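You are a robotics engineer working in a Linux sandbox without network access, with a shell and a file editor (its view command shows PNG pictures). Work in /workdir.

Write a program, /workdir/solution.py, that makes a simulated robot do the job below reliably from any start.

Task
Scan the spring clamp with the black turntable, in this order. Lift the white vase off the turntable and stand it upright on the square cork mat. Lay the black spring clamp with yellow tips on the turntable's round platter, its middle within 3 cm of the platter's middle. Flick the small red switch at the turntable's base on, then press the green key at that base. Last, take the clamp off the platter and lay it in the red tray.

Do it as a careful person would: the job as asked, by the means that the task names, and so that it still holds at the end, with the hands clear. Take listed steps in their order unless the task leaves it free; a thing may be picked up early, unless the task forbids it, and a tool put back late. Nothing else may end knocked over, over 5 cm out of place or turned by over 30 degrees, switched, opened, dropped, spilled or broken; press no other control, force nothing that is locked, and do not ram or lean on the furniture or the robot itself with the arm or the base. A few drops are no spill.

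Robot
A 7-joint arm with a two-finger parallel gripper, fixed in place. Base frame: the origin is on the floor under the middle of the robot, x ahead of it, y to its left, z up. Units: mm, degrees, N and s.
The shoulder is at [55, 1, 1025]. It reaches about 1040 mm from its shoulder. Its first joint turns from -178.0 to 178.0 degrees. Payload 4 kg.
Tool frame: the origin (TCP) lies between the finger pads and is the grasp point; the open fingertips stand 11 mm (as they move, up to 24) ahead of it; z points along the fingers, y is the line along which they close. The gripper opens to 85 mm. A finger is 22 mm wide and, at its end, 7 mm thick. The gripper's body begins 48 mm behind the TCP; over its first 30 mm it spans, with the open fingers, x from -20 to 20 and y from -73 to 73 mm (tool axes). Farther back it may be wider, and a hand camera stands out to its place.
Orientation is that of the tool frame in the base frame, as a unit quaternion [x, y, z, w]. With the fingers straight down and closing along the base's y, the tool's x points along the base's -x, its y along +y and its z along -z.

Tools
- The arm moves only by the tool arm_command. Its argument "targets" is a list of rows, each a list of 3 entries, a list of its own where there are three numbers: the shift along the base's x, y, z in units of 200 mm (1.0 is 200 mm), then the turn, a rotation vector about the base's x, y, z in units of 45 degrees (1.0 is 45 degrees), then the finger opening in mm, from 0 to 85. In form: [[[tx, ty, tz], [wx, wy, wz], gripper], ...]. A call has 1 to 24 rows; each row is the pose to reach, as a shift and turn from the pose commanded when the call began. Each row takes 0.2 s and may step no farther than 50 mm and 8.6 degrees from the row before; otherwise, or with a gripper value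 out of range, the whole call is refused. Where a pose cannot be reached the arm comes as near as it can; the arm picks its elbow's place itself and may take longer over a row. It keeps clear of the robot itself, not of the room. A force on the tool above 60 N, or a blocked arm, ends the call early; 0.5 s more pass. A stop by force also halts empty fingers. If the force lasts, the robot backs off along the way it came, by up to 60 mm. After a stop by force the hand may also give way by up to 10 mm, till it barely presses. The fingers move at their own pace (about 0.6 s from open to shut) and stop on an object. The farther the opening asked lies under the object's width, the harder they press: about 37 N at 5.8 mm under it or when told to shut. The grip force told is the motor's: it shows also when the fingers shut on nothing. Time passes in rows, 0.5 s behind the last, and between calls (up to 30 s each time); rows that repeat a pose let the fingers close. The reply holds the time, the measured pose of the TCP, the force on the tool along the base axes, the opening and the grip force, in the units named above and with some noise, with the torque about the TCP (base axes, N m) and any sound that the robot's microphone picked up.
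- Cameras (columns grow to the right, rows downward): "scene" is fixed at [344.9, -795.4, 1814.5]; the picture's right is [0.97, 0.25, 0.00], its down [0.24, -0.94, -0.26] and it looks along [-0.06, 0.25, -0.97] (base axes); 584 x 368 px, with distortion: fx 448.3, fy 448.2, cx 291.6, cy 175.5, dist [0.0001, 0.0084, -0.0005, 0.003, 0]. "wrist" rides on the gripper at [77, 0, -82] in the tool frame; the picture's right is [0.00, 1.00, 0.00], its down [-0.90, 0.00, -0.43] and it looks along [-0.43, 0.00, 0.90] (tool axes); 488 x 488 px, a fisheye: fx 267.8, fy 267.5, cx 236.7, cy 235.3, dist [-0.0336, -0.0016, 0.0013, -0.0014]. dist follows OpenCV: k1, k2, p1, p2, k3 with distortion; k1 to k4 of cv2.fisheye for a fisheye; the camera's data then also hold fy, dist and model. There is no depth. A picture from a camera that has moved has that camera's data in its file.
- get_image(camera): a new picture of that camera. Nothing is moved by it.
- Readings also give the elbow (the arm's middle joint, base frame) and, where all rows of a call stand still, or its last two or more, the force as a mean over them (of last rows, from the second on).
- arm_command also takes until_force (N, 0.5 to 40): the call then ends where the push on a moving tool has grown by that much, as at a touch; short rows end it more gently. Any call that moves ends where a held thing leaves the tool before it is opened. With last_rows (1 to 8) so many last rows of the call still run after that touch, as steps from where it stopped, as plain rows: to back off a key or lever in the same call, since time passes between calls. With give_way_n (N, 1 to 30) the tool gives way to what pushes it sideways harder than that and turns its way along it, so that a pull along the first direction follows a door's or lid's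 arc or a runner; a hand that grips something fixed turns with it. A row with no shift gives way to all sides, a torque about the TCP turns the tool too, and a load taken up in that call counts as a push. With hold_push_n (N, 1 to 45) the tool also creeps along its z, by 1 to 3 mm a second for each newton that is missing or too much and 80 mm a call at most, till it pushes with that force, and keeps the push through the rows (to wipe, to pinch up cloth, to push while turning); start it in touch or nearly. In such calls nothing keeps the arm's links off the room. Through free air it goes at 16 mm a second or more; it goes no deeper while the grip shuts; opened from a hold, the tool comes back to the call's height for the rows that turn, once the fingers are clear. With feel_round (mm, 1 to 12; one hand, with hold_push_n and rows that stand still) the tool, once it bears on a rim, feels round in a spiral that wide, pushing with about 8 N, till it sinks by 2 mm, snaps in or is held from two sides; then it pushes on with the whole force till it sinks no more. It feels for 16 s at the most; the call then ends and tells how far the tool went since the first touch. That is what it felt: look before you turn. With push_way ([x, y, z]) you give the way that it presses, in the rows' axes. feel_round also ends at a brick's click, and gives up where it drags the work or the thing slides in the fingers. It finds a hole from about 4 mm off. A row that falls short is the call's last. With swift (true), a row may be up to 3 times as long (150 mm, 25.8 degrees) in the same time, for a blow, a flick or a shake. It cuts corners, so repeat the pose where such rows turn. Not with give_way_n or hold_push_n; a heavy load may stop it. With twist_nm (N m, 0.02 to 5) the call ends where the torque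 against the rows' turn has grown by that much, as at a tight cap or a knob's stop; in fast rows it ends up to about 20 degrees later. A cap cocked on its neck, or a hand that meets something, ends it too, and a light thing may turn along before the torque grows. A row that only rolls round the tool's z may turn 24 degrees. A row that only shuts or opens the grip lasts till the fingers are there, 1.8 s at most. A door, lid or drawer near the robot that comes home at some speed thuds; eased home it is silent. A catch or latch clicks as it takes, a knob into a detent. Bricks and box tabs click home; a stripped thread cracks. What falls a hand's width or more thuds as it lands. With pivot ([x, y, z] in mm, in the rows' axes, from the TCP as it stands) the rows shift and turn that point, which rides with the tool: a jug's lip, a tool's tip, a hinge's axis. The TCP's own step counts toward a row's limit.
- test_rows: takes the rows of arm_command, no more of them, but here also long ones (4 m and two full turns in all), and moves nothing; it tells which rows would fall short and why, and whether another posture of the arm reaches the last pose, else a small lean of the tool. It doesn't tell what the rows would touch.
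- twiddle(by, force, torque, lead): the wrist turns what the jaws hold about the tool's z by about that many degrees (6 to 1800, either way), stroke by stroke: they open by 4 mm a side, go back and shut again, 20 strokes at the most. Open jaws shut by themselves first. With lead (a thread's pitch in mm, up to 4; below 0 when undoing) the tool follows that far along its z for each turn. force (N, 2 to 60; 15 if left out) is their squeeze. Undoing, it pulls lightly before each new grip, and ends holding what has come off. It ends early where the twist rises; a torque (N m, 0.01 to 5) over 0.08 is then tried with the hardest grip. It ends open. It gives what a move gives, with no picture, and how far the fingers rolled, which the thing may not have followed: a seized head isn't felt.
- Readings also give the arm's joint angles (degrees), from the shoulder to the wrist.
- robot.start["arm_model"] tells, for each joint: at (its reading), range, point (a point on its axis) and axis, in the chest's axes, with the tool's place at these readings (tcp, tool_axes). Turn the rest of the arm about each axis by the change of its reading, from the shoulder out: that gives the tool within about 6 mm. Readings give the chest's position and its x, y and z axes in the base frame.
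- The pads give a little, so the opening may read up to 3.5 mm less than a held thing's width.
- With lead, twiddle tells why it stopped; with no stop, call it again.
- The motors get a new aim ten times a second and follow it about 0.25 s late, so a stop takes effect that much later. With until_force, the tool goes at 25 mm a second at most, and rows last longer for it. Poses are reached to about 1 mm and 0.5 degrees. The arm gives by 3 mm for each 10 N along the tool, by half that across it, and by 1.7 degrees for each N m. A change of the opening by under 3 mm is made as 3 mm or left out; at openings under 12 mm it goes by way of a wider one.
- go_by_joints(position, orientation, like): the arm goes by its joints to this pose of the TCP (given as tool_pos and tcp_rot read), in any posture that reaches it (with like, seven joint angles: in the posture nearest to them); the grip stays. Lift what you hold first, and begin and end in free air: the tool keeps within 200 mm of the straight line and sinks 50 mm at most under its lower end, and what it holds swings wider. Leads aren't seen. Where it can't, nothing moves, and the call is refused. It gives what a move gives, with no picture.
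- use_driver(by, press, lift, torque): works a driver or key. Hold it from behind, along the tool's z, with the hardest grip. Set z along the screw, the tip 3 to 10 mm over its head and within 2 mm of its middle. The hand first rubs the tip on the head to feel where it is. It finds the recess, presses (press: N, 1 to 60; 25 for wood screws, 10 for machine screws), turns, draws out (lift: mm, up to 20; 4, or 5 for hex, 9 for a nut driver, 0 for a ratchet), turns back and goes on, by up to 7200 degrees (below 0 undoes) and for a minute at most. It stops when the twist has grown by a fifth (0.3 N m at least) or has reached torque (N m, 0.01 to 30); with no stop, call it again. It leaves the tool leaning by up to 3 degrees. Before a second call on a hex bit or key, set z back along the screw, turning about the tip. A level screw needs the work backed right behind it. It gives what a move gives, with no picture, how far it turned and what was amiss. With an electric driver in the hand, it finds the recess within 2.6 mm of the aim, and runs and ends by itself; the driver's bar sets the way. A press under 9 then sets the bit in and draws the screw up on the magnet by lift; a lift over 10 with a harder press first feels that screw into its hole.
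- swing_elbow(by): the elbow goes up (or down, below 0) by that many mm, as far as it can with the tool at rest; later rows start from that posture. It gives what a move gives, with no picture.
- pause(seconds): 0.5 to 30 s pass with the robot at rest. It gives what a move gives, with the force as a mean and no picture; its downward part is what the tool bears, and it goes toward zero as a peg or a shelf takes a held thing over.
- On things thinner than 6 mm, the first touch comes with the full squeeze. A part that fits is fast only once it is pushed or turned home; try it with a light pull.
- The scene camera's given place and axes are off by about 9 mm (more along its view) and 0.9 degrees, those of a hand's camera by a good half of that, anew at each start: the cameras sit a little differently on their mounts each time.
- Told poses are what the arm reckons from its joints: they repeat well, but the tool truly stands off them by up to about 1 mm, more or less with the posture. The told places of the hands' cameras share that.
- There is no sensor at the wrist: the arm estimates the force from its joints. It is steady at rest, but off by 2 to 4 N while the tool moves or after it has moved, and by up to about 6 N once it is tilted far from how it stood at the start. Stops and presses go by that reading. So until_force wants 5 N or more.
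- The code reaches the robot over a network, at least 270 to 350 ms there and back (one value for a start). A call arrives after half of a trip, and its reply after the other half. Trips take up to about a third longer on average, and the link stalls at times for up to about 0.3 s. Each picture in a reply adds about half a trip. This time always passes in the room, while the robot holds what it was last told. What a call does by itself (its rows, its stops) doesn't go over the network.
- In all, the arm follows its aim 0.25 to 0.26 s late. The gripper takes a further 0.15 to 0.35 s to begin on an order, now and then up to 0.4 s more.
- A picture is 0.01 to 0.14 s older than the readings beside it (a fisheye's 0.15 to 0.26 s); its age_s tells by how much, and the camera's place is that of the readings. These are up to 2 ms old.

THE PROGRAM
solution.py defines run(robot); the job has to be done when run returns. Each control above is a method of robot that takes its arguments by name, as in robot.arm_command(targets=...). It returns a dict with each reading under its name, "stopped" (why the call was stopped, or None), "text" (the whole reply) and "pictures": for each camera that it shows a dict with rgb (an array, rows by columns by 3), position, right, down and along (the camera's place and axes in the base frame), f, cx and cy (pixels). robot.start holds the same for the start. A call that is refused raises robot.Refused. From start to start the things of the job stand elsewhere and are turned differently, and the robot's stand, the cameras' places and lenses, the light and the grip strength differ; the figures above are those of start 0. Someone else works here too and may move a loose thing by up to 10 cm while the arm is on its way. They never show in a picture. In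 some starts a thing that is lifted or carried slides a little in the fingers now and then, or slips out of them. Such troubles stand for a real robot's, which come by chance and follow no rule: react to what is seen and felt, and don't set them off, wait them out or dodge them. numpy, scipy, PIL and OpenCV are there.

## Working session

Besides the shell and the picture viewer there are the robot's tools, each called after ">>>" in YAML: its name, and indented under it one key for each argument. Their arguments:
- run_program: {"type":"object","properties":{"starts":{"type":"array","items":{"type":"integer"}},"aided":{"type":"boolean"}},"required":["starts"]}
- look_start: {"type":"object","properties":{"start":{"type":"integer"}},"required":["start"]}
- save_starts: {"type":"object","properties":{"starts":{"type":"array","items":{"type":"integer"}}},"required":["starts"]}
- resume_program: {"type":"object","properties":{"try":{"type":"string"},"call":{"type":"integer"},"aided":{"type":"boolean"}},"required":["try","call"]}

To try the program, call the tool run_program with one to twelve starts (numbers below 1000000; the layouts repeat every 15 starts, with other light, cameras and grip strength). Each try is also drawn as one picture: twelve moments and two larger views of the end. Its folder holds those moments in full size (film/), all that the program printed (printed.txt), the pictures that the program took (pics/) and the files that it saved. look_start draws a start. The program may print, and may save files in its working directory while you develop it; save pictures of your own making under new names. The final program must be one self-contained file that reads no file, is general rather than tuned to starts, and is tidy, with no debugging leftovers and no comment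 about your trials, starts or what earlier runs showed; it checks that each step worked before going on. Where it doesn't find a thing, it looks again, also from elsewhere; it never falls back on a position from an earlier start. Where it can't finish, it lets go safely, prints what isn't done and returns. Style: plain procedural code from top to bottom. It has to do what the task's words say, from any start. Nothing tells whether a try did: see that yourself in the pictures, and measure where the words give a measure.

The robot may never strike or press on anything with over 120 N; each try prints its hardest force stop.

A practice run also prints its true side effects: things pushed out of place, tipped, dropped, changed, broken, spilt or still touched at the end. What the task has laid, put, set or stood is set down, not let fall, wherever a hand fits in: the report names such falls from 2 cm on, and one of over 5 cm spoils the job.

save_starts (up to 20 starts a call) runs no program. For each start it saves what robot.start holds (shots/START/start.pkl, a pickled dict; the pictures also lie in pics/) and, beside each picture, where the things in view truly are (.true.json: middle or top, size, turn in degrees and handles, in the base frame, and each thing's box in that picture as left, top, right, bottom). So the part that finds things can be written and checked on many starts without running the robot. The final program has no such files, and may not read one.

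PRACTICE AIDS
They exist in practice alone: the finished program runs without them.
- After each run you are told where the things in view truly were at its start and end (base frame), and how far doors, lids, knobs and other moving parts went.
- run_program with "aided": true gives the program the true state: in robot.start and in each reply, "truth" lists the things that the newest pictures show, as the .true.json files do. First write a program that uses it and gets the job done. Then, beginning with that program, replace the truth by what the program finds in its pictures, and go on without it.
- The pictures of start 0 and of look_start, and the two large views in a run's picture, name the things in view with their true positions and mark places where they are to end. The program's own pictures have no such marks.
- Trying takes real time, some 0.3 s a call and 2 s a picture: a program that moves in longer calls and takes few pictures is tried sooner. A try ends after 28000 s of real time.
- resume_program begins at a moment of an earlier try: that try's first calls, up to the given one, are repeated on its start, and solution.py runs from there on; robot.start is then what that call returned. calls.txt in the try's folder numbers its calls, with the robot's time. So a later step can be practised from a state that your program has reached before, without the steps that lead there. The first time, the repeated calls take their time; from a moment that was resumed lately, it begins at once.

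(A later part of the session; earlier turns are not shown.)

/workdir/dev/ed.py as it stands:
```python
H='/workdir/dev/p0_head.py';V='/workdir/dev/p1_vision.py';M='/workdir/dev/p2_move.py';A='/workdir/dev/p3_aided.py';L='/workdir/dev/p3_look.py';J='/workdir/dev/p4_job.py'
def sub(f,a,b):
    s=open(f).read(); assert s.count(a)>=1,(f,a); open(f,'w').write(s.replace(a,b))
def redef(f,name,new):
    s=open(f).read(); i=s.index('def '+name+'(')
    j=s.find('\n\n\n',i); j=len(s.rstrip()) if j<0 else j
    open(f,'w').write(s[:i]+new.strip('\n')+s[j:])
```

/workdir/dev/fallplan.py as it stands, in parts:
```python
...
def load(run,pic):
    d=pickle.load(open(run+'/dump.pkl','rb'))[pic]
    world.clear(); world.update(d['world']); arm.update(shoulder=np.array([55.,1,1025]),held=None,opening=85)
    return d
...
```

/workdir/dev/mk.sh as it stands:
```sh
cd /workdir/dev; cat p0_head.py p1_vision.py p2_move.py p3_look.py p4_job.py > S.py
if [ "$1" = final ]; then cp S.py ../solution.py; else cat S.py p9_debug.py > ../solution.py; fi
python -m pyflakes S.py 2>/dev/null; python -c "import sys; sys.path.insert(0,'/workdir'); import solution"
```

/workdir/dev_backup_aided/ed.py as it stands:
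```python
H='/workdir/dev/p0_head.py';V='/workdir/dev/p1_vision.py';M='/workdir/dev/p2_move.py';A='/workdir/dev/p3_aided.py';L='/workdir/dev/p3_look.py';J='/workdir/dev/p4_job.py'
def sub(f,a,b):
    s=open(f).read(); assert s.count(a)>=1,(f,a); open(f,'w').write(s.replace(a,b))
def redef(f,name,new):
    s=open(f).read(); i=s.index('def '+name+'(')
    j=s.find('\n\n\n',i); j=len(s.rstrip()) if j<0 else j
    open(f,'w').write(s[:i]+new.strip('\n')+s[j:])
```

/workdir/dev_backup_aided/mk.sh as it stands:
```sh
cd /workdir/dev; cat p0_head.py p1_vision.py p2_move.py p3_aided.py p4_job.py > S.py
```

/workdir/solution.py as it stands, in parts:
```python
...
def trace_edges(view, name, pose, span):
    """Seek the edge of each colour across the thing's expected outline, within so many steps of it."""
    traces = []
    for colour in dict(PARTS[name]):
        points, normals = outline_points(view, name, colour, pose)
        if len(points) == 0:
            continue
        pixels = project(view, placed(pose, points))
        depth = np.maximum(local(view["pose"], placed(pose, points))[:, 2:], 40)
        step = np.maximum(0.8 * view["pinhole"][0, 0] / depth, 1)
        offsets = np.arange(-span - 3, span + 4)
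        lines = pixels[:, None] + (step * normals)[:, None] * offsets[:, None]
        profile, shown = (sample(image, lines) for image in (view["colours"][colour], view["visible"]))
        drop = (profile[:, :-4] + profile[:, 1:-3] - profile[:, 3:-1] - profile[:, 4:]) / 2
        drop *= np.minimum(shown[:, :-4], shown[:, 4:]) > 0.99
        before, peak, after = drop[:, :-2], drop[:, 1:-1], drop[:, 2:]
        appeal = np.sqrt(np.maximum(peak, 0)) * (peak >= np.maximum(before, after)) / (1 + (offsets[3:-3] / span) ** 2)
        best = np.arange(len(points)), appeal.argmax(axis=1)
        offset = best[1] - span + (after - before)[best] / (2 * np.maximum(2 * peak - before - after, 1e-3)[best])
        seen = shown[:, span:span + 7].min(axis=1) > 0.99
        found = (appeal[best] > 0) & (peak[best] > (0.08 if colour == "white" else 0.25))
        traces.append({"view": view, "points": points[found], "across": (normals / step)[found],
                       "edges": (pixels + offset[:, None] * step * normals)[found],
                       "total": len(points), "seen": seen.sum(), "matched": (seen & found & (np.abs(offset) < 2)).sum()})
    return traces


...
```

```bash
cd /workdir && sh dev/mk.sh final && python - <<'E'
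import ast,re,pickle,glob,numpy as np
s=open('solution.py').read(); t=ast.parse(s)
names=[n.name for n in t.body if isinstance(n,(ast.FunctionDef,ast.ClassDef))]+[x.id for n in t.body if isinstance(n,ast.Assign) for tg in n.targets for x in ast.walk(tg) if isinstance(x,ast.Name)]
print('unused:',[n for n in set(names) if len(re.findall(r'\b'+n+r'\b',s))<2])
for f in t.body:
    if isinstance(f,ast.FunctionDef):
        loads={x.id for x in ast.walk(f) if isinstance(x,ast.Name) and isinstance(x.ctx,ast.Load)}
        un=[a.arg for a in f.args.args if a.arg not in loads]+[x.id for x in ast.walk(f) if isinstance(x,ast.Name) and isinstance(x.ctx,ast.Store) and x.id not in loads and x.id!='_']
        if un: print(f.name,un)
print('lines',s.count('\n'),'longest',max(map(len,s.split('\n'))),'over120',[i+1 for i,l in enumerate(s.split('\n')) if len(l)>120])
print('leftovers:',re.findall(r'truth|open\(|pickle|DEBUG|log\(',s), s.count('\n\n\n\n'))
for r in ('runs/028_start31','runs/029_start27','runs/025_start28','runs/026_start23','runs/026_start29'):
    out=[]
    for d in pickle.load(open(r+'/dump.pkl','rb')):
        T={t['name']:t for t in d['truth'] or []}
        if 'spring clamp' in T and 'scanner platter' in T and not d['held'] and T['spring clamp']['centre'][2]>790:
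            out.append(round(float(np.hypot(*(np.array(T['spring clamp']['centre'][:2])-T['scanner platter']['top'][:2])))))
    print(r,out[-6:])
E
grep -n "#" solution.py | grep -v "# -----" | cut -c1-170
```

```text
unused: ['run']
rough_poses ['score', 'score']
lines 1327 longest 121 over120 [448]
leftovers: [] 1
runs/028_start31 [22, 22, 22, 22, 22, 22]
runs/029_start27 [20, 20, 20, 20, 20, 20]
runs/025_start28 [17, 17, 17, 17, 17, 17]
runs/026_start23 [17, 17, 97, 97, 97, 97]
runs/026_start29 [21, 21, 100, 100, 100, 100]
13:# The robot.
16:REACH = (300.0, 729.0)                      # comfortable span from shoulder to wrist
20:# The things.  Each has its origin in the middle of its underside.  The turntable's x runs
21:# from its controls to its back, the clamp's toward its jaws, the tray's along its length.
23:HOUSING = (120.0, 110.0, 55.0)              # half length, half width, height
37:CLAMP_MIDDLE = np.array([0.0, 4.0, 0.0])    # the point that goes over the platter's middle
39:arm = {}        # the robot, its last reading, the opening asked for and what it holds
40:world = {}      # the bench's height and the pose (position, rotation) of each thing
134:# A fallen vase rests on its belly and its lip; this is its pose from the spot under the belly.
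244:# Each thing as convex parts of one colour.
343:# How far a fit may stray, in x, y, z and round them.
371:        if colour == "white" and shown.any():       # only what is brighter than the bench counts in full
741:        least_met -= 0.15           # its shadow blurs its lower edges
1073:    lying = fallen(name, world[name])           # then the hand's shadow hides its edges from close by
1221:        for lift in range(7, 50, 3):            # the arm gives way under a stiff lever
```

```bash
cd /workdir && python - <<'E'
import sys; sys.path.insert(0,'dev')
from ed import *
sub(V,'''"edges": (pixels + offset[:, None] * step * normals)[found],
                       "total": len(points), "seen": seen.sum(), "matched"''','''"edges": (pixels + offset[:, None] * step * normals)[found], "total": len(points),
                       "seen": seen.sum(), "matched"''')
for f in (H,V,M,L,J):
    s=open(f).read(); s=s.strip('\n')+'\n'; open(f,'w').write(s if f==H else '\n\n'+s)
E
sh dev/mk.sh final && awk 'length>120' solution.py | wc -l && python -c "
s=open('solution.py').read(); print(s.count('\n\n\n\n'), s.count('\n'))" && mkdir -p dev_backup_030 && cp dev/p*.py solution.py dev_backup_030/ && md5sum solution.py
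```

```text
0
0 1327
21df3bb5858d47446a4adb1d25db7f64  solution.py
```

>>> run_program:
  starts: [105,106,107,108,109,110,111,112,113,114,115,116]

```text
start 105: the program ran to its end; ended at 210 s after 104 calls; force stops 0; side effects: none; picture: runs/030_start105/film.png
truly, at the start (base frame, mm): plaster vase model middle [526.0, -714.0, 837.0], turned 50.0 degrees; cork box liner middle [196.0, -596.0, 725.0], turned 82.0 degrees; spring clamp middle [325.0, -655.0, 732.0], turned -90.0 degrees; scanner platter top [520.0, -670.0, 787.0], turned -180.0 degrees; scanner turntable power switch middle [608.0, -537.0, 742.0], turned to -0.0 degrees (shut 0.0, open 50.0); scanner turntable scan key middle [435.0, -544.0, 748.0], slid to -0.0 (shut 0.0, open 4.0); reject tray middle [109.0, -852.0, 737.0], turned 28.0 degrees
truly, at the end (base frame, mm): plaster vase model middle [184.0, -589.0, 780.0], turned 77.0 degrees; cork box liner middle [196.0, -596.0, 725.0], turned 82.0 degrees; spring clamp middle [128.0, -883.0, 736.0], turned -129.0 degrees; scanner platter top [520.0, -670.0, 787.0], turned -179.0 degrees; scanner turntable power switch middle [609.0, -538.0, 753.0], turned to 50.0 degrees (shut 0.0, open 50.0); scanner turntable scan key middle [436.0, -544.0, 748.0], slid to -0.0 (shut 0.0, open 4.0); reject tray middle [109.0, -851.0, 737.0], turned 28.0 degrees
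truly, parts that move: scanner turntable power switch turns from 0 (shut) to 50 (open) degrees: -0 at the start, -0 to 50 on the way, 50 at the end; scanner turntable scan key slides from 0 (shut) to 4 (open) mm: -0 at the start, -0 to 4 on the way, -0 at the end; scanner turntable platter turns from 0 (shut) to 360 (open) degrees: 0 at the start, 0 to 0.7 on the way, 0.7 at the end; laser welder emergency stop slides from 0 (shut) to 8 (open) mm: 0 at the start, 0 to 0 on the way, 0 at the end
Done: the vase stands on the mat, the clamp was scanned and lies in the tray.

start 106: the program ran to its end; ended at 213 s after 104 calls; force stops 0; side effects: none; picture: runs/030_start106/film.png
truly, at the start (base frame, mm): plaster vase model middle [499.0, 545.0, 837.0], turned 35.0 degrees; cork box liner middle [467.0, 270.0, 725.0], turned 9.0 degrees; spring clamp middle [407.0, 400.0, 732.0], turned 0.0 degrees; scanner platter top [520.0, 570.0, 787.0], turned -90.0 degrees; scanner turntable power switch middle [387.0, 658.0, 742.0], turned to -0.0 degrees (shut 0.0, open 50.0); scanner turntable scan key middle [394.0, 485.0, 748.0], slid to -0.0 (shut 0.0, open 4.0); reject tray middle [674.0, 285.0, 737.0], turned 160.0 degrees
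truly, at the end (base frame, mm): plaster vase model middle [475.0, 256.0, 780.0], turned -76.0 degrees; cork box liner middle [467.0, 270.0, 725.0], turned 9.0 degrees; spring clamp middle [680.0, 306.0, 736.0], turned -20.0 degrees; scanner platter top [520.0, 570.0, 787.0], turned -90.0 degrees; scanner turntable power switch middle [388.0, 658.0, 753.0], turned to 50.0 degrees (shut 0.0, open 50.0); scanner turntable scan key middle [394.0, 485.0, 748.0], slid to -0.0 (shut 0.0, open 4.0); reject tray middle [674.0, 285.0, 737.0], turned 160.0 degrees; scanner turntable platter middle [520.0, 570.0, 782.0], turned to 0.5 degrees (shut 0.0, open 360.0)
truly, parts that move: scanner turntable power switch turns from 0 (shut) to 50 (open) degrees: -0 at the start, -0 to 50 on the way, 50 at the end; scanner turntable scan key slides from 0 (shut) to 4 (open) mm: -0 at the start, -0 to 4 on the way, -0 at the end; scanner turntable platter turns from 0 (shut) to 360 (open) degrees: 0 at the start, 0 to 0.5 on the way, 0.5 at the end; laser welder emergency stop slides from 0 (shut) to 8 (open) mm: 0 at the start, 0 to 0 on the way, 0 at the end
Done: the vase stands on the mat, the clamp was scanned and lies in the tray.

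start 107: the program ran to its end; ended at 213 s after 107 calls; force stops 0; side effects: none; picture: runs/030_start107/film.png
truly, at the start (base frame, mm): plaster vase model middle [815.0, 44.0, 837.0], turned -82.0 degrees; cork box liner middle [448.0, -206.0, 725.0], turned -70.0 degrees; spring clamp middle [647.0, -91.0, 732.0], turned -45.0 degrees; scanner platter top [771.0, 36.0, 787.0], turned -135.0 degrees; scanner turntable power switch middle [739.0, 192.0, 742.0], turned to -0.0 degrees (shut 0.0, open 50.0); scanner turntable scan key middle [622.0, 64.0, 748.0], slid to -0.0 (shut 0.0, open 4.0); reject tray middle [684.0, -299.0, 737.0], turned 126.0 degrees; scanner turntable platter middle [771.0, 36.0, 782.0], turned to 0.0 degrees (shut 0.0, open 360.0); scanner turntable middle [771.0, 36.0, 747.0], turned -135.0 degrees
truly, at the end (base frame, mm): plaster vase model middle [448.0, -209.0, 780.0], turned 157.0 degrees; cork box liner middle [448.0, -206.0, 725.0], turned -70.0 degrees; spring clamp middle [699.0, -283.0, 736.0], turned -54.0 degrees; scanner platter top [771.0, 35.0, 787.0], turned -135.0 degrees; scanner turntable power switch middle [740.0, 192.0, 753.0], turned to 50.0 degrees (shut 0.0, open 50.0); scanner turntable scan key middle [622.0, 65.0, 748.0], slid to -0.0 (shut 0.0, open 4.0); reject tray middle [684.0, -299.0, 737.0], turned 126.0 degrees
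truly, parts that move: scanner turntable power switch turns from 0 (shut) to 50 (open) degrees: -0 at the start, -0 to 50 on the way, 50 at the end; scanner turntable scan key slides from 0 (shut) to 4 (open) mm: -0 at the start, -0 to 4 on the way, -0 at the end; scanner turntable platter turns from 0 (shut) to 360 (open) degrees: 0 at the start, -0.4 to 0 on the way, -0.4 at the end; laser welder emergency stop slides from 0 (shut) to 8 (open) mm: 0 at the start, 0 to 0 on the way, 0 at the end
Done: the vase stands on the mat, the clamp was scanned and lies in the tray.

start 108: the program ran to its end; ended at 208 s after 103 calls; force stops 0; side effects: none; picture: runs/030_start108/film.png
truly, at the start (base frame, mm): plaster vase model middle [611.0, -593.0, 837.0], turned -157.0 degrees; cork box liner middle [193.0, -538.0, 725.0], turned -57.0 degrees; spring clamp middle [374.0, -582.0, 732.0], turned -90.0 degrees; scanner platter top [620.0, -620.0, 787.0], turned 180.0 degrees; scanner turntable power switch middle [708.0, -488.0, 742.0], turned to -0.0 degrees (shut 0.0, open 50.0); scanner turntable scan key middle [535.0, -494.0, 748.0], slid to -0.0 (shut 0.0, open 4.0); reject tray middle [327.0, -800.0, 737.0], turned 21.0 degrees
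truly, at the end (base frame, mm): plaster vase model middle [196.0, -540.0, 780.0], turned -110.0 degrees; cork box liner middle [193.0, -538.0, 725.0], turned -57.0 degrees; spring clamp middle [344.0, -834.0, 736.0], turned -138.0 degrees; scanner platter top [620.0, -621.0, 787.0], turned 180.0 degrees; scanner turntable power switch middle [709.0, -489.0, 753.0], turned to 50.0 degrees (shut 0.0, open 50.0); scanner turntable scan key middle [536.0, -494.0, 748.0], slid to -0.0 (shut 0.0, open 4.0); reject tray middle [327.0, -796.0, 737.0], turned 22.0 degrees
truly, parts that move: scanner turntable power switch turns from 0 (shut) to 50 (open) degrees: -0 at the start, -0 to 50 on the way, 50 at the end; scanner turntable scan key slides from 0 (shut) to 4 (open) mm: -0 at the start, -0 to 4 on the way, -0 at the end; scanner turntable platter turns from 0 (shut) to 360 (open) degrees: 0 at the start, 0 to 0.1 on the way, 0.1 at the end; laser welder emergency stop slides from 0 (shut) to 8 (open) mm: 0 at the start, 0 to 0 on the way, 0 at the end
Done: the vase stands on the mat, the clamp was scanned and lies in the tray.

start 109: the program ran to its end; ended at 206 s after 105 calls; force stops 0; side effects: none; picture: runs/030_start109/film.png
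truly, at the start (base frame, mm): plaster vase model middle [599.0, 504.0, 837.0], turned 22.0 degrees; cork box liner middle [505.0, 165.0, 725.0], turned -144.0 degrees; spring clamp middle [588.0, 343.0, 732.0], turned 0.0 degrees; scanner platter top [570.0, 520.0, 787.0], turned -90.0 degrees; scanner turntable power switch middle [437.0, 608.0, 742.0], turned to -0.0 degrees (shut 0.0, open 50.0); scanner turntable scan key middle [444.0, 435.0, 748.0], slid to -0.0 (shut 0.0, open 4.0); reject tray middle [758.0, 160.0, 737.0], turned -145.0 degrees
truly, at the end (base frame, mm): plaster vase model middle [506.0, 163.0, 780.0], turned -86.0 degrees; cork box liner middle [505.0, 165.0, 725.0], turned -144.0 degrees; spring clamp middle [743.0, 179.0, 736.0], turned 36.0 degrees; scanner platter top [570.0, 520.0, 787.0], turned -92.0 degrees; scanner turntable power switch middle [437.0, 608.0, 753.0], turned to 50.0 degrees (shut 0.0, open 50.0); scanner turntable scan key middle [444.0, 435.0, 748.0], slid to -0.0 (shut 0.0, open 4.0); reject tray middle [758.0, 160.0, 737.0], turned -145.0 degrees
truly, parts that move: scanner turntable power switch turns from 0 (shut) to 50 (open) degrees: -0 at the start, -0 to 50 on the way, 50 at the end; scanner turntable scan key slides from 0 (shut) to 4 (open) mm: -0 at the start, -0 to 4 on the way, -0 at the end; scanner turntable platter turns from 0 (shut) to 360 (open) degrees: 0 at the start, -1.8 to 0.2 on the way, -1.8 at the end; laser welder emergency stop slides from 0 (shut) to 8 (open) mm: 0 at the start, 0 to 0 on the way, 0 at the end
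Done: the vase stands on the mat, the clamp was scanned and lies in the tray.

start 110: the program ran to its end; ended at 211 s after 104 calls; force stops 0; side effects: none; picture: runs/030_start110/film.png
truly, at the start (base frame, mm): plaster vase model middle [630.0, 597.0, 837.0], turned 176.0 degrees; cork box liner middle [777.0, 129.0, 725.0], turned -36.0 degrees; spring clamp middle [688.0, 352.0, 732.0], turned 0.0 degrees; scanner platter top [670.0, 570.0, 787.0], turned -90.0 degrees; scanner turntable power switch middle [537.0, 658.0, 742.0], turned to -0.0 degrees (shut 0.0, open 50.0); scanner turntable scan key middle [544.0, 485.0, 748.0], slid to -0.0 (shut 0.0, open 4.0); reject tray middle [850.0, 350.0, 737.0], turned -90.0 degrees
truly, at the end (base frame, mm): plaster vase model middle [778.0, 129.0, 780.0], turned 170.0 degrees; cork box liner middle [777.0, 129.0, 725.0], turned -36.0 degrees; spring clamp middle [847.0, 359.0, 736.0], turned 70.0 degrees; scanner platter top [670.0, 570.0, 787.0], turned -91.0 degrees; scanner turntable power switch middle [537.0, 658.0, 753.0], turned to 50.0 degrees (shut 0.0, open 50.0); scanner turntable scan key middle [544.0, 485.0, 748.0], slid to -0.0 (shut 0.0, open 4.0); reject tray middle [850.0, 350.0, 737.0], turned -90.0 degrees
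truly, parts that move: scanner turntable power switch turns from 0 (shut) to 50 (open) degrees: -0 at the start, -0 to 50 on the way, 50 at the end; scanner turntable scan key slides from 0 (shut) to 4 (open) mm: -0 at the start, -0 to 4 on the way, -0 at the end; scanner turntable platter turns from 0 (shut) to 360 (open) degrees: 0 at the start, -1.1 to 0 on the way, -0.9 at the end; laser welder emergency stop slides from 0 (shut) to 8 (open) mm: 0 at the start, 0 to 0 on the way, 0 at the end
Done: the vase stands on the mat, the clamp was scanned and lies in the tray.

start 111: the program ran to its end; ended at 207 s after 104 calls; force stops 0; side effects: none; picture: runs/030_start111/film.png
truly, at the start (base frame, mm): plaster vase model middle [805.0, -141.0, 837.0], turned 150.0 degrees; cork box liner middle [533.0, -516.0, 725.0], turned 39.0 degrees; spring clamp middle [595.0, -179.0, 732.0], turned -45.0 degrees; scanner platter top [771.0, -106.0, 787.0], turned -135.0 degrees; scanner turntable power switch middle [739.0, 50.0, 742.0], turned to -0.0 degrees (shut 0.0, open 50.0); scanner turntable scan key middle [622.0, -77.0, 748.0], slid to -0.0 (shut 0.0, open 4.0); reject tray middle [705.0, -416.0, 737.0], turned 21.0 degrees
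truly, at the end (base frame, mm): plaster vase model middle [533.0, -519.0, 780.0], turned 90.0 degrees; cork box liner middle [533.0, -516.0, 725.0], turned 39.0 degrees; spring clamp middle [702.0, -401.0, 736.0], turned 16.0 degrees; scanner platter top [771.0, -106.0, 787.0], turned -135.0 degrees; scanner turntable power switch middle [740.0, 50.0, 753.0], turned to 50.0 degrees (shut 0.0, open 50.0); scanner turntable scan key middle [622.0, -77.0, 748.0], slid to -0.0 (shut 0.0, open 4.0); reject tray middle [705.0, -416.0, 737.0], turned 21.0 degrees
truly, parts that move: scanner turntable power switch turns from 0 (shut) to 50 (open) degrees: -0 at the start, -0 to 50 on the way, 50 at the end; scanner turntable scan key slides from 0 (shut) to 4 (open) mm: -0 at the start, -0 to 4 on the way, -0 at the end; scanner turntable platter turns from 0 (shut) to 360 (open) degrees: 0 at the start, 0 to 0.4 on the way, 0.4 at the end; laser welder emergency stop slides from 0 (shut) to 8 (open) mm: 0 at the start, 0 to 0 on the way, 0 at the end
Done: the vase stands on the mat, the clamp was scanned and lies in the tray.

start 112: the program ran to its end; ended at 218 s after 104 calls; force stops 0; side effects: none; picture: runs/030_start112/film.png
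truly, at the start (base frame, mm): plaster vase model middle [574.0, 476.0, 837.0], turned -128.0 degrees; cork box liner middle [445.0, 84.0, 725.0], turned 110.0 degrees; spring clamp middle [463.0, 220.0, 732.0], turned 0.0 degrees; scanner platter top [520.0, 470.0, 787.0], turned -90.0 degrees; scanner turntable power switch middle [387.0, 558.0, 742.0], turned to -0.0 degrees (shut 0.0, open 50.0); scanner turntable scan key middle [394.0, 385.0, 748.0], slid to -0.0 (shut 0.0, open 4.0); reject tray middle [706.0, 210.0, 737.0], turned 24.0 degrees; scanner turntable platter middle [520.0, 470.0, 782.0], turned to 0.0 degrees (shut 0.0, open 360.0); scanner turntable middle [520.0, 470.0, 747.0], turned -90.0 degrees
truly, at the end (base frame, mm): plaster vase model middle [444.0, 70.0, 780.0], turned 159.0 degrees; cork box liner middle [445.0, 84.0, 725.0], turned 110.0 degrees; spring clamp middle [697.0, 229.0, 736.0], turned 24.0 degrees; scanner platter top [520.0, 470.0, 787.0], turned -88.0 degrees; scanner turntable power switch middle [387.0, 558.0, 753.0], turned to 50.0 degrees (shut 0.0, open 50.0); scanner turntable scan key middle [394.0, 385.0, 748.0], slid to -0.0 (shut 0.0, open 4.0); reject tray middle [706.0, 210.0, 737.0], turned 24.0 degrees
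truly, parts that move: scanner turntable power switch turns from 0 (shut) to 50 (open) degrees: -0 at the start, -0 to 50 on the way, 50 at the end; scanner turntable scan key slides from 0 (shut) to 4 (open) mm: -0 at the start, -0 to 4 on the way, -0 at the end; scanner turntable platter turns from 0 (shut) to 360 (open) degrees: 0 at the start, 0 to 2 on the way, 2 at the end; laser welder emergency stop slides from 0 (shut) to 8 (open) mm: 0 at the start, 0 to 0 on the way, 0 at the end
Done: the vase stands on the mat, the clamp was scanned and lies in the tray.

start 113: the program ran to its end; ended at 225 s after 110 calls; force stops 0; side effects: none; picture: runs/030_start113/film.png
truly, at the start (base frame, mm): plaster vase model middle [558.0, 577.0, 837.0], turned -32.0 degrees; cork box liner middle [634.0, 165.0, 725.0], turned 46.0 degrees; spring clamp middle [439.0, 339.0, 732.0], turned 0.0 degrees; scanner platter top [520.0, 570.0, 787.0], turned -90.0 degrees; scanner turntable power switch middle [387.0, 658.0, 742.0], turned to -0.0 degrees (shut 0.0, open 50.0); scanner turntable scan key middle [394.0, 485.0, 748.0], slid to -0.0 (shut 0.0, open 4.0); reject tray middle [700.0, 350.0, 737.0], turned -90.0 degrees; scanner turntable platter middle [520.0, 570.0, 782.0], turned to 0.0 degrees (shut 0.0, open 360.0)
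truly, at the end (base frame, mm): plaster vase model middle [634.0, 164.0, 780.0], turned -43.0 degrees; cork box liner middle [634.0, 165.0, 725.0], turned 46.0 degrees; spring clamp middle [682.0, 356.0, 736.0], turned 85.0 degrees; scanner platter top [520.0, 570.0, 787.0], turned -90.0 degrees; scanner turntable power switch middle [387.0, 658.0, 753.0], turned to 50.0 degrees (shut 0.0, open 50.0); scanner turntable scan key middle [394.0, 485.0, 748.0], slid to -0.0 (shut 0.0, open 4.0); reject tray middle [700.0, 350.0, 737.0], turned -90.0 degrees
truly, parts that move: scanner turntable power switch turns from 0 (shut) to 50 (open) degrees: -0 at the start, -0 to 50 on the way, 50 at the end; scanner turntable scan key slides from 0 (shut) to 4 (open) mm: -0 at the start, -0 to 4 on the way, -0 at the end; scanner turntable platter turns from 0 (shut) to 360 (open) degrees: 0 at the start, 0 to 0.5 on the way, 0.1 at the end; laser welder emergency stop slides from 0 (shut) to 8 (open) mm: 0 at the start, 0 to 0 on the way, 0 at the end
Done: the vase stands on the mat, the clamp was scanned and lies in the tray.

start 114: the program ran to its end; ended at 231 s after 109 calls; force stops 0; side effects: none; picture: runs/030_start114/film.png
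truly, at the start (base frame, mm): plaster vase model middle [822.0, 100.0, 837.0], turned 133.0 degrees; cork box liner middle [419.0, -175.0, 725.0], turned 6.0 degrees; spring clamp middle [543.0, -92.0, 732.0], turned -45.0 degrees; scanner platter top [771.0, 106.0, 787.0], turned -135.0 degrees; scanner turntable power switch middle [739.0, 262.0, 742.0], turned to -0.0 degrees (shut 0.0, open 50.0); scanner turntable scan key middle [622.0, 135.0, 748.0], slid to -0.0 (shut 0.0, open 4.0); reject tray middle [607.0, -298.0, 737.0], turned -146.0 degrees
truly, at the end (base frame, mm): plaster vase model middle [408.0, -184.0, 780.0], turned 68.0 degrees; cork box liner middle [419.0, -175.0, 725.0], turned 7.0 degrees; spring clamp middle [595.0, -279.0, 736.0], turned 34.0 degrees; scanner platter top [771.0, 106.0, 787.0], turned -138.0 degrees; scanner turntable power switch middle [740.0, 262.0, 753.0], turned to 50.0 degrees (shut 0.0, open 50.0); scanner turntable scan key middle [622.0, 135.0, 748.0], slid to -0.0 (shut 0.0, open 4.0); reject tray middle [607.0, -298.0, 737.0], turned -146.0 degrees
truly, parts that move: scanner turntable power switch turns from 0 (shut) to 50 (open) degrees: -0 at the start, -0 to 50 on the way, 50 at the end; scanner turntable scan key slides from 0 (shut) to 4 (open) mm: -0 at the start, -0 to 4 on the way, -0 at the end; scanner turntable platter turns from 0 (shut) to 360 (open) degrees: 0 at the start, -3 to 0 on the way, -2.6 at the end; laser welder emergency stop slides from 0 (shut) to 8 (open) mm: 0 at the start, 0 to 0 on the way, 0 at the end
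Done: the vase stands on the mat, the clamp was scanned and lies in the tray.

start 115: the program ran to its end; ended at 239 s after 118 calls; force stops 0; side effects: none; picture: runs/030_start115/film.png
truly, at the start (base frame, mm): plaster vase model middle [744.0, -132.0, 837.0], turned 51.0 degrees; cork box liner middle [368.0, -388.0, 725.0], turned -19.0 degrees; spring clamp middle [485.0, -244.0, 732.0], turned -45.0 degrees; scanner platter top [700.0, -106.0, 787.0], turned -135.0 degrees; scanner turntable power switch middle [668.0, 50.0, 742.0], turned to -0.0 degrees (shut 0.0, open 50.0); scanner turntable scan key middle [551.0, -77.0, 748.0], slid to -0.0 (shut 0.0, open 4.0); reject tray middle [541.0, -503.0, 737.0], turned -136.0 degrees; scanner turntable platter middle [700.0, -106.0, 782.0], turned to 0.0 degrees (shut 0.0, open 360.0); scanner turntable middle [700.0, -106.0, 747.0], turned -135.0 degrees
truly, at the end (base frame, mm): plaster vase model middle [370.0, -387.0, 780.0], turned 100.0 degrees; cork box liner middle [368.0, -388.0, 725.0], turned -19.0 degrees; spring clamp middle [528.0, -487.0, 736.0], turned 44.0 degrees; scanner platter top [700.0, -106.0, 787.0], turned -134.0 degrees; scanner turntable power switch middle [669.0, 50.0, 753.0], turned to 50.0 degrees (shut 0.0, open 50.0); scanner turntable scan key middle [551.0, -77.0, 748.0], slid to -0.0 (shut 0.0, open 4.0); reject tray middle [541.0, -503.0, 737.0], turned -136.0 degrees
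truly, parts that move: scanner turntable power switch turns from 0 (shut) to 50 (open) degrees: -0 at the start, -0 to 50 on the way, 50 at the end; scanner turntable scan key slides from 0 (shut) to 4 (open) mm: -0 at the start, -0 to 4 on the way, -0 at the end; scanner turntable platter turns from 0 (shut) to 360 (open) degrees: 0 at the start, 0 to 0.7 on the way, 0.7 at the end; laser welder emergency stop slides from 0 (shut) to 8 (open) mm: 0 at the start, 0 to 0 on the way, 0 at the end
Done: the vase stands on the mat, the clamp was scanned and lies in the tray.

start 116: the program ran to its end; ended at 218 s after 104 calls; force stops 0; side effects: none; picture: runs/030_start116/film.png
truly, at the start (base frame, mm): plaster vase model middle [890.0, -70.0, 837.0], turned -37.0 degrees; cork box liner middle [544.0, -459.0, 725.0], turned 141.0 degrees; spring clamp middle [591.0, -246.0, 732.0], turned -45.0 degrees; scanner platter top [841.0, -106.0, 787.0], turned -135.0 degrees; scanner turntable power switch middle [810.0, 50.0, 742.0], turned to -0.0 degrees (shut 0.0, open 50.0); scanner turntable scan key middle [692.0, -77.0, 748.0], slid to -0.0 (shut 0.0, open 4.0); reject tray middle [771.0, -437.0, 737.0], turned -142.0 degrees
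truly, at the end (base frame, mm): plaster vase model middle [544.0, -459.0, 780.0], turned -33.0 degrees; cork box liner middle [544.0, -459.0, 725.0], turned 141.0 degrees; spring clamp middle [774.0, -427.0, 736.0], turned 23.0 degrees; scanner platter top [842.0, -106.0, 787.0], turned -135.0 degrees; scanner turntable power switch middle [810.0, 50.0, 753.0], turned to 50.0 degrees (shut 0.0, open 50.0); scanner turntable scan key middle [693.0, -77.0, 748.0], slid to -0.0 (shut 0.0, open 4.0); reject tray middle [770.0, -437.0, 737.0], turned -142.0 degrees
truly, parts that move: scanner turntable power switch turns from 0 (shut) to 50 (open) degrees: -0 at the start, -0 to 50 on the way, 50 at the end; scanner turntable scan key slides from 0 (shut) to 4 (open) mm: -0 at the start, -0 to 4 on the way, -0 at the end; scanner turntable platter turns from 0 (shut) to 360 (open) degrees: 0 at the start, 0 to 0.3 on the way, 0.3 at the end; laser welder emergency stop slides from 0 (shut) to 8 (open) mm: 0 at the start, 0 to 0 on the way, 0 at the end
Done: the vase stands on the mat, the clamp was scanned and lies in the tray.
```

```bash
cd /workdir && md5sum solution.py && ls runs | tail -20 && ls runs/030_start105 2>/dev/null | head -20
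```

```text
21df3bb5858d47446a4adb1d25db7f64  solution.py
026_start23
026_start24
026_start27
026_start29
026_start31
027_start25
028_start31
029_start27
030_start105
030_start106
030_start107
030_start108
030_start109
030_start110
030_start111
030_start112
030_start113
030_start114
030_start115
030_start116
calls.txt
film
film.png
pics
printed.txt
solution.py
```

```bash
cd /workdir && for d in runs/030_start1*; do echo "== $d"; cat $d/printed.txt | cut -c1-400; wc -l $d/calls.txt; done
```

```text
== runs/030_start105
Done: the vase stands on the mat, the clamp was scanned and lies in the tray.
104 runs/030_start105/calls.txt
== runs/030_start106
Done: the vase stands on the mat, the clamp was scanned and lies in the tray.
104 runs/030_start106/calls.txt
== runs/030_start107
Done: the vase stands on the mat, the clamp was scanned and lies in the tray.
107 runs/030_start107/calls.txt
== runs/030_start108
Done: the vase stands on the mat, the clamp was scanned and lies in the tray.
103 runs/030_start108/calls.txt
== runs/030_start109
Done: the vase stands on the mat, the clamp was scanned and lies in the tray.
105 runs/030_start109/calls.txt
== runs/030_start110
Done: the vase stands on the mat, the clamp was scanned and lies in the tray.
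104 runs/030_start110/calls.txt
== runs/030_start111
Done: the vase stands on the mat, the clamp was scanned and lies in the tray.
104 runs/030_start111/calls.txt
== runs/030_start112
Done: the vase stands on the mat, the clamp was scanned and lies in the tray.
104 runs/030_start112/calls.txt
== runs/030_start113
Done: the vase stands on the mat, the clamp was scanned and lies in the tray.
110 runs/030_start113/calls.txt
== runs/030_start114
Done: the vase stands on the mat, the clamp was scanned and lies in the tray.
109 runs/030_start114/calls.txt
== runs/030_start115
Done: the vase stands on the mat, the clamp was scanned and lies in the tray.
118 runs/030_start115/calls.txt
== runs/030_start116
Done: the vase stands on the mat, the clamp was scanned and lies in the tray.
104 runs/030_start116/calls.txt
```

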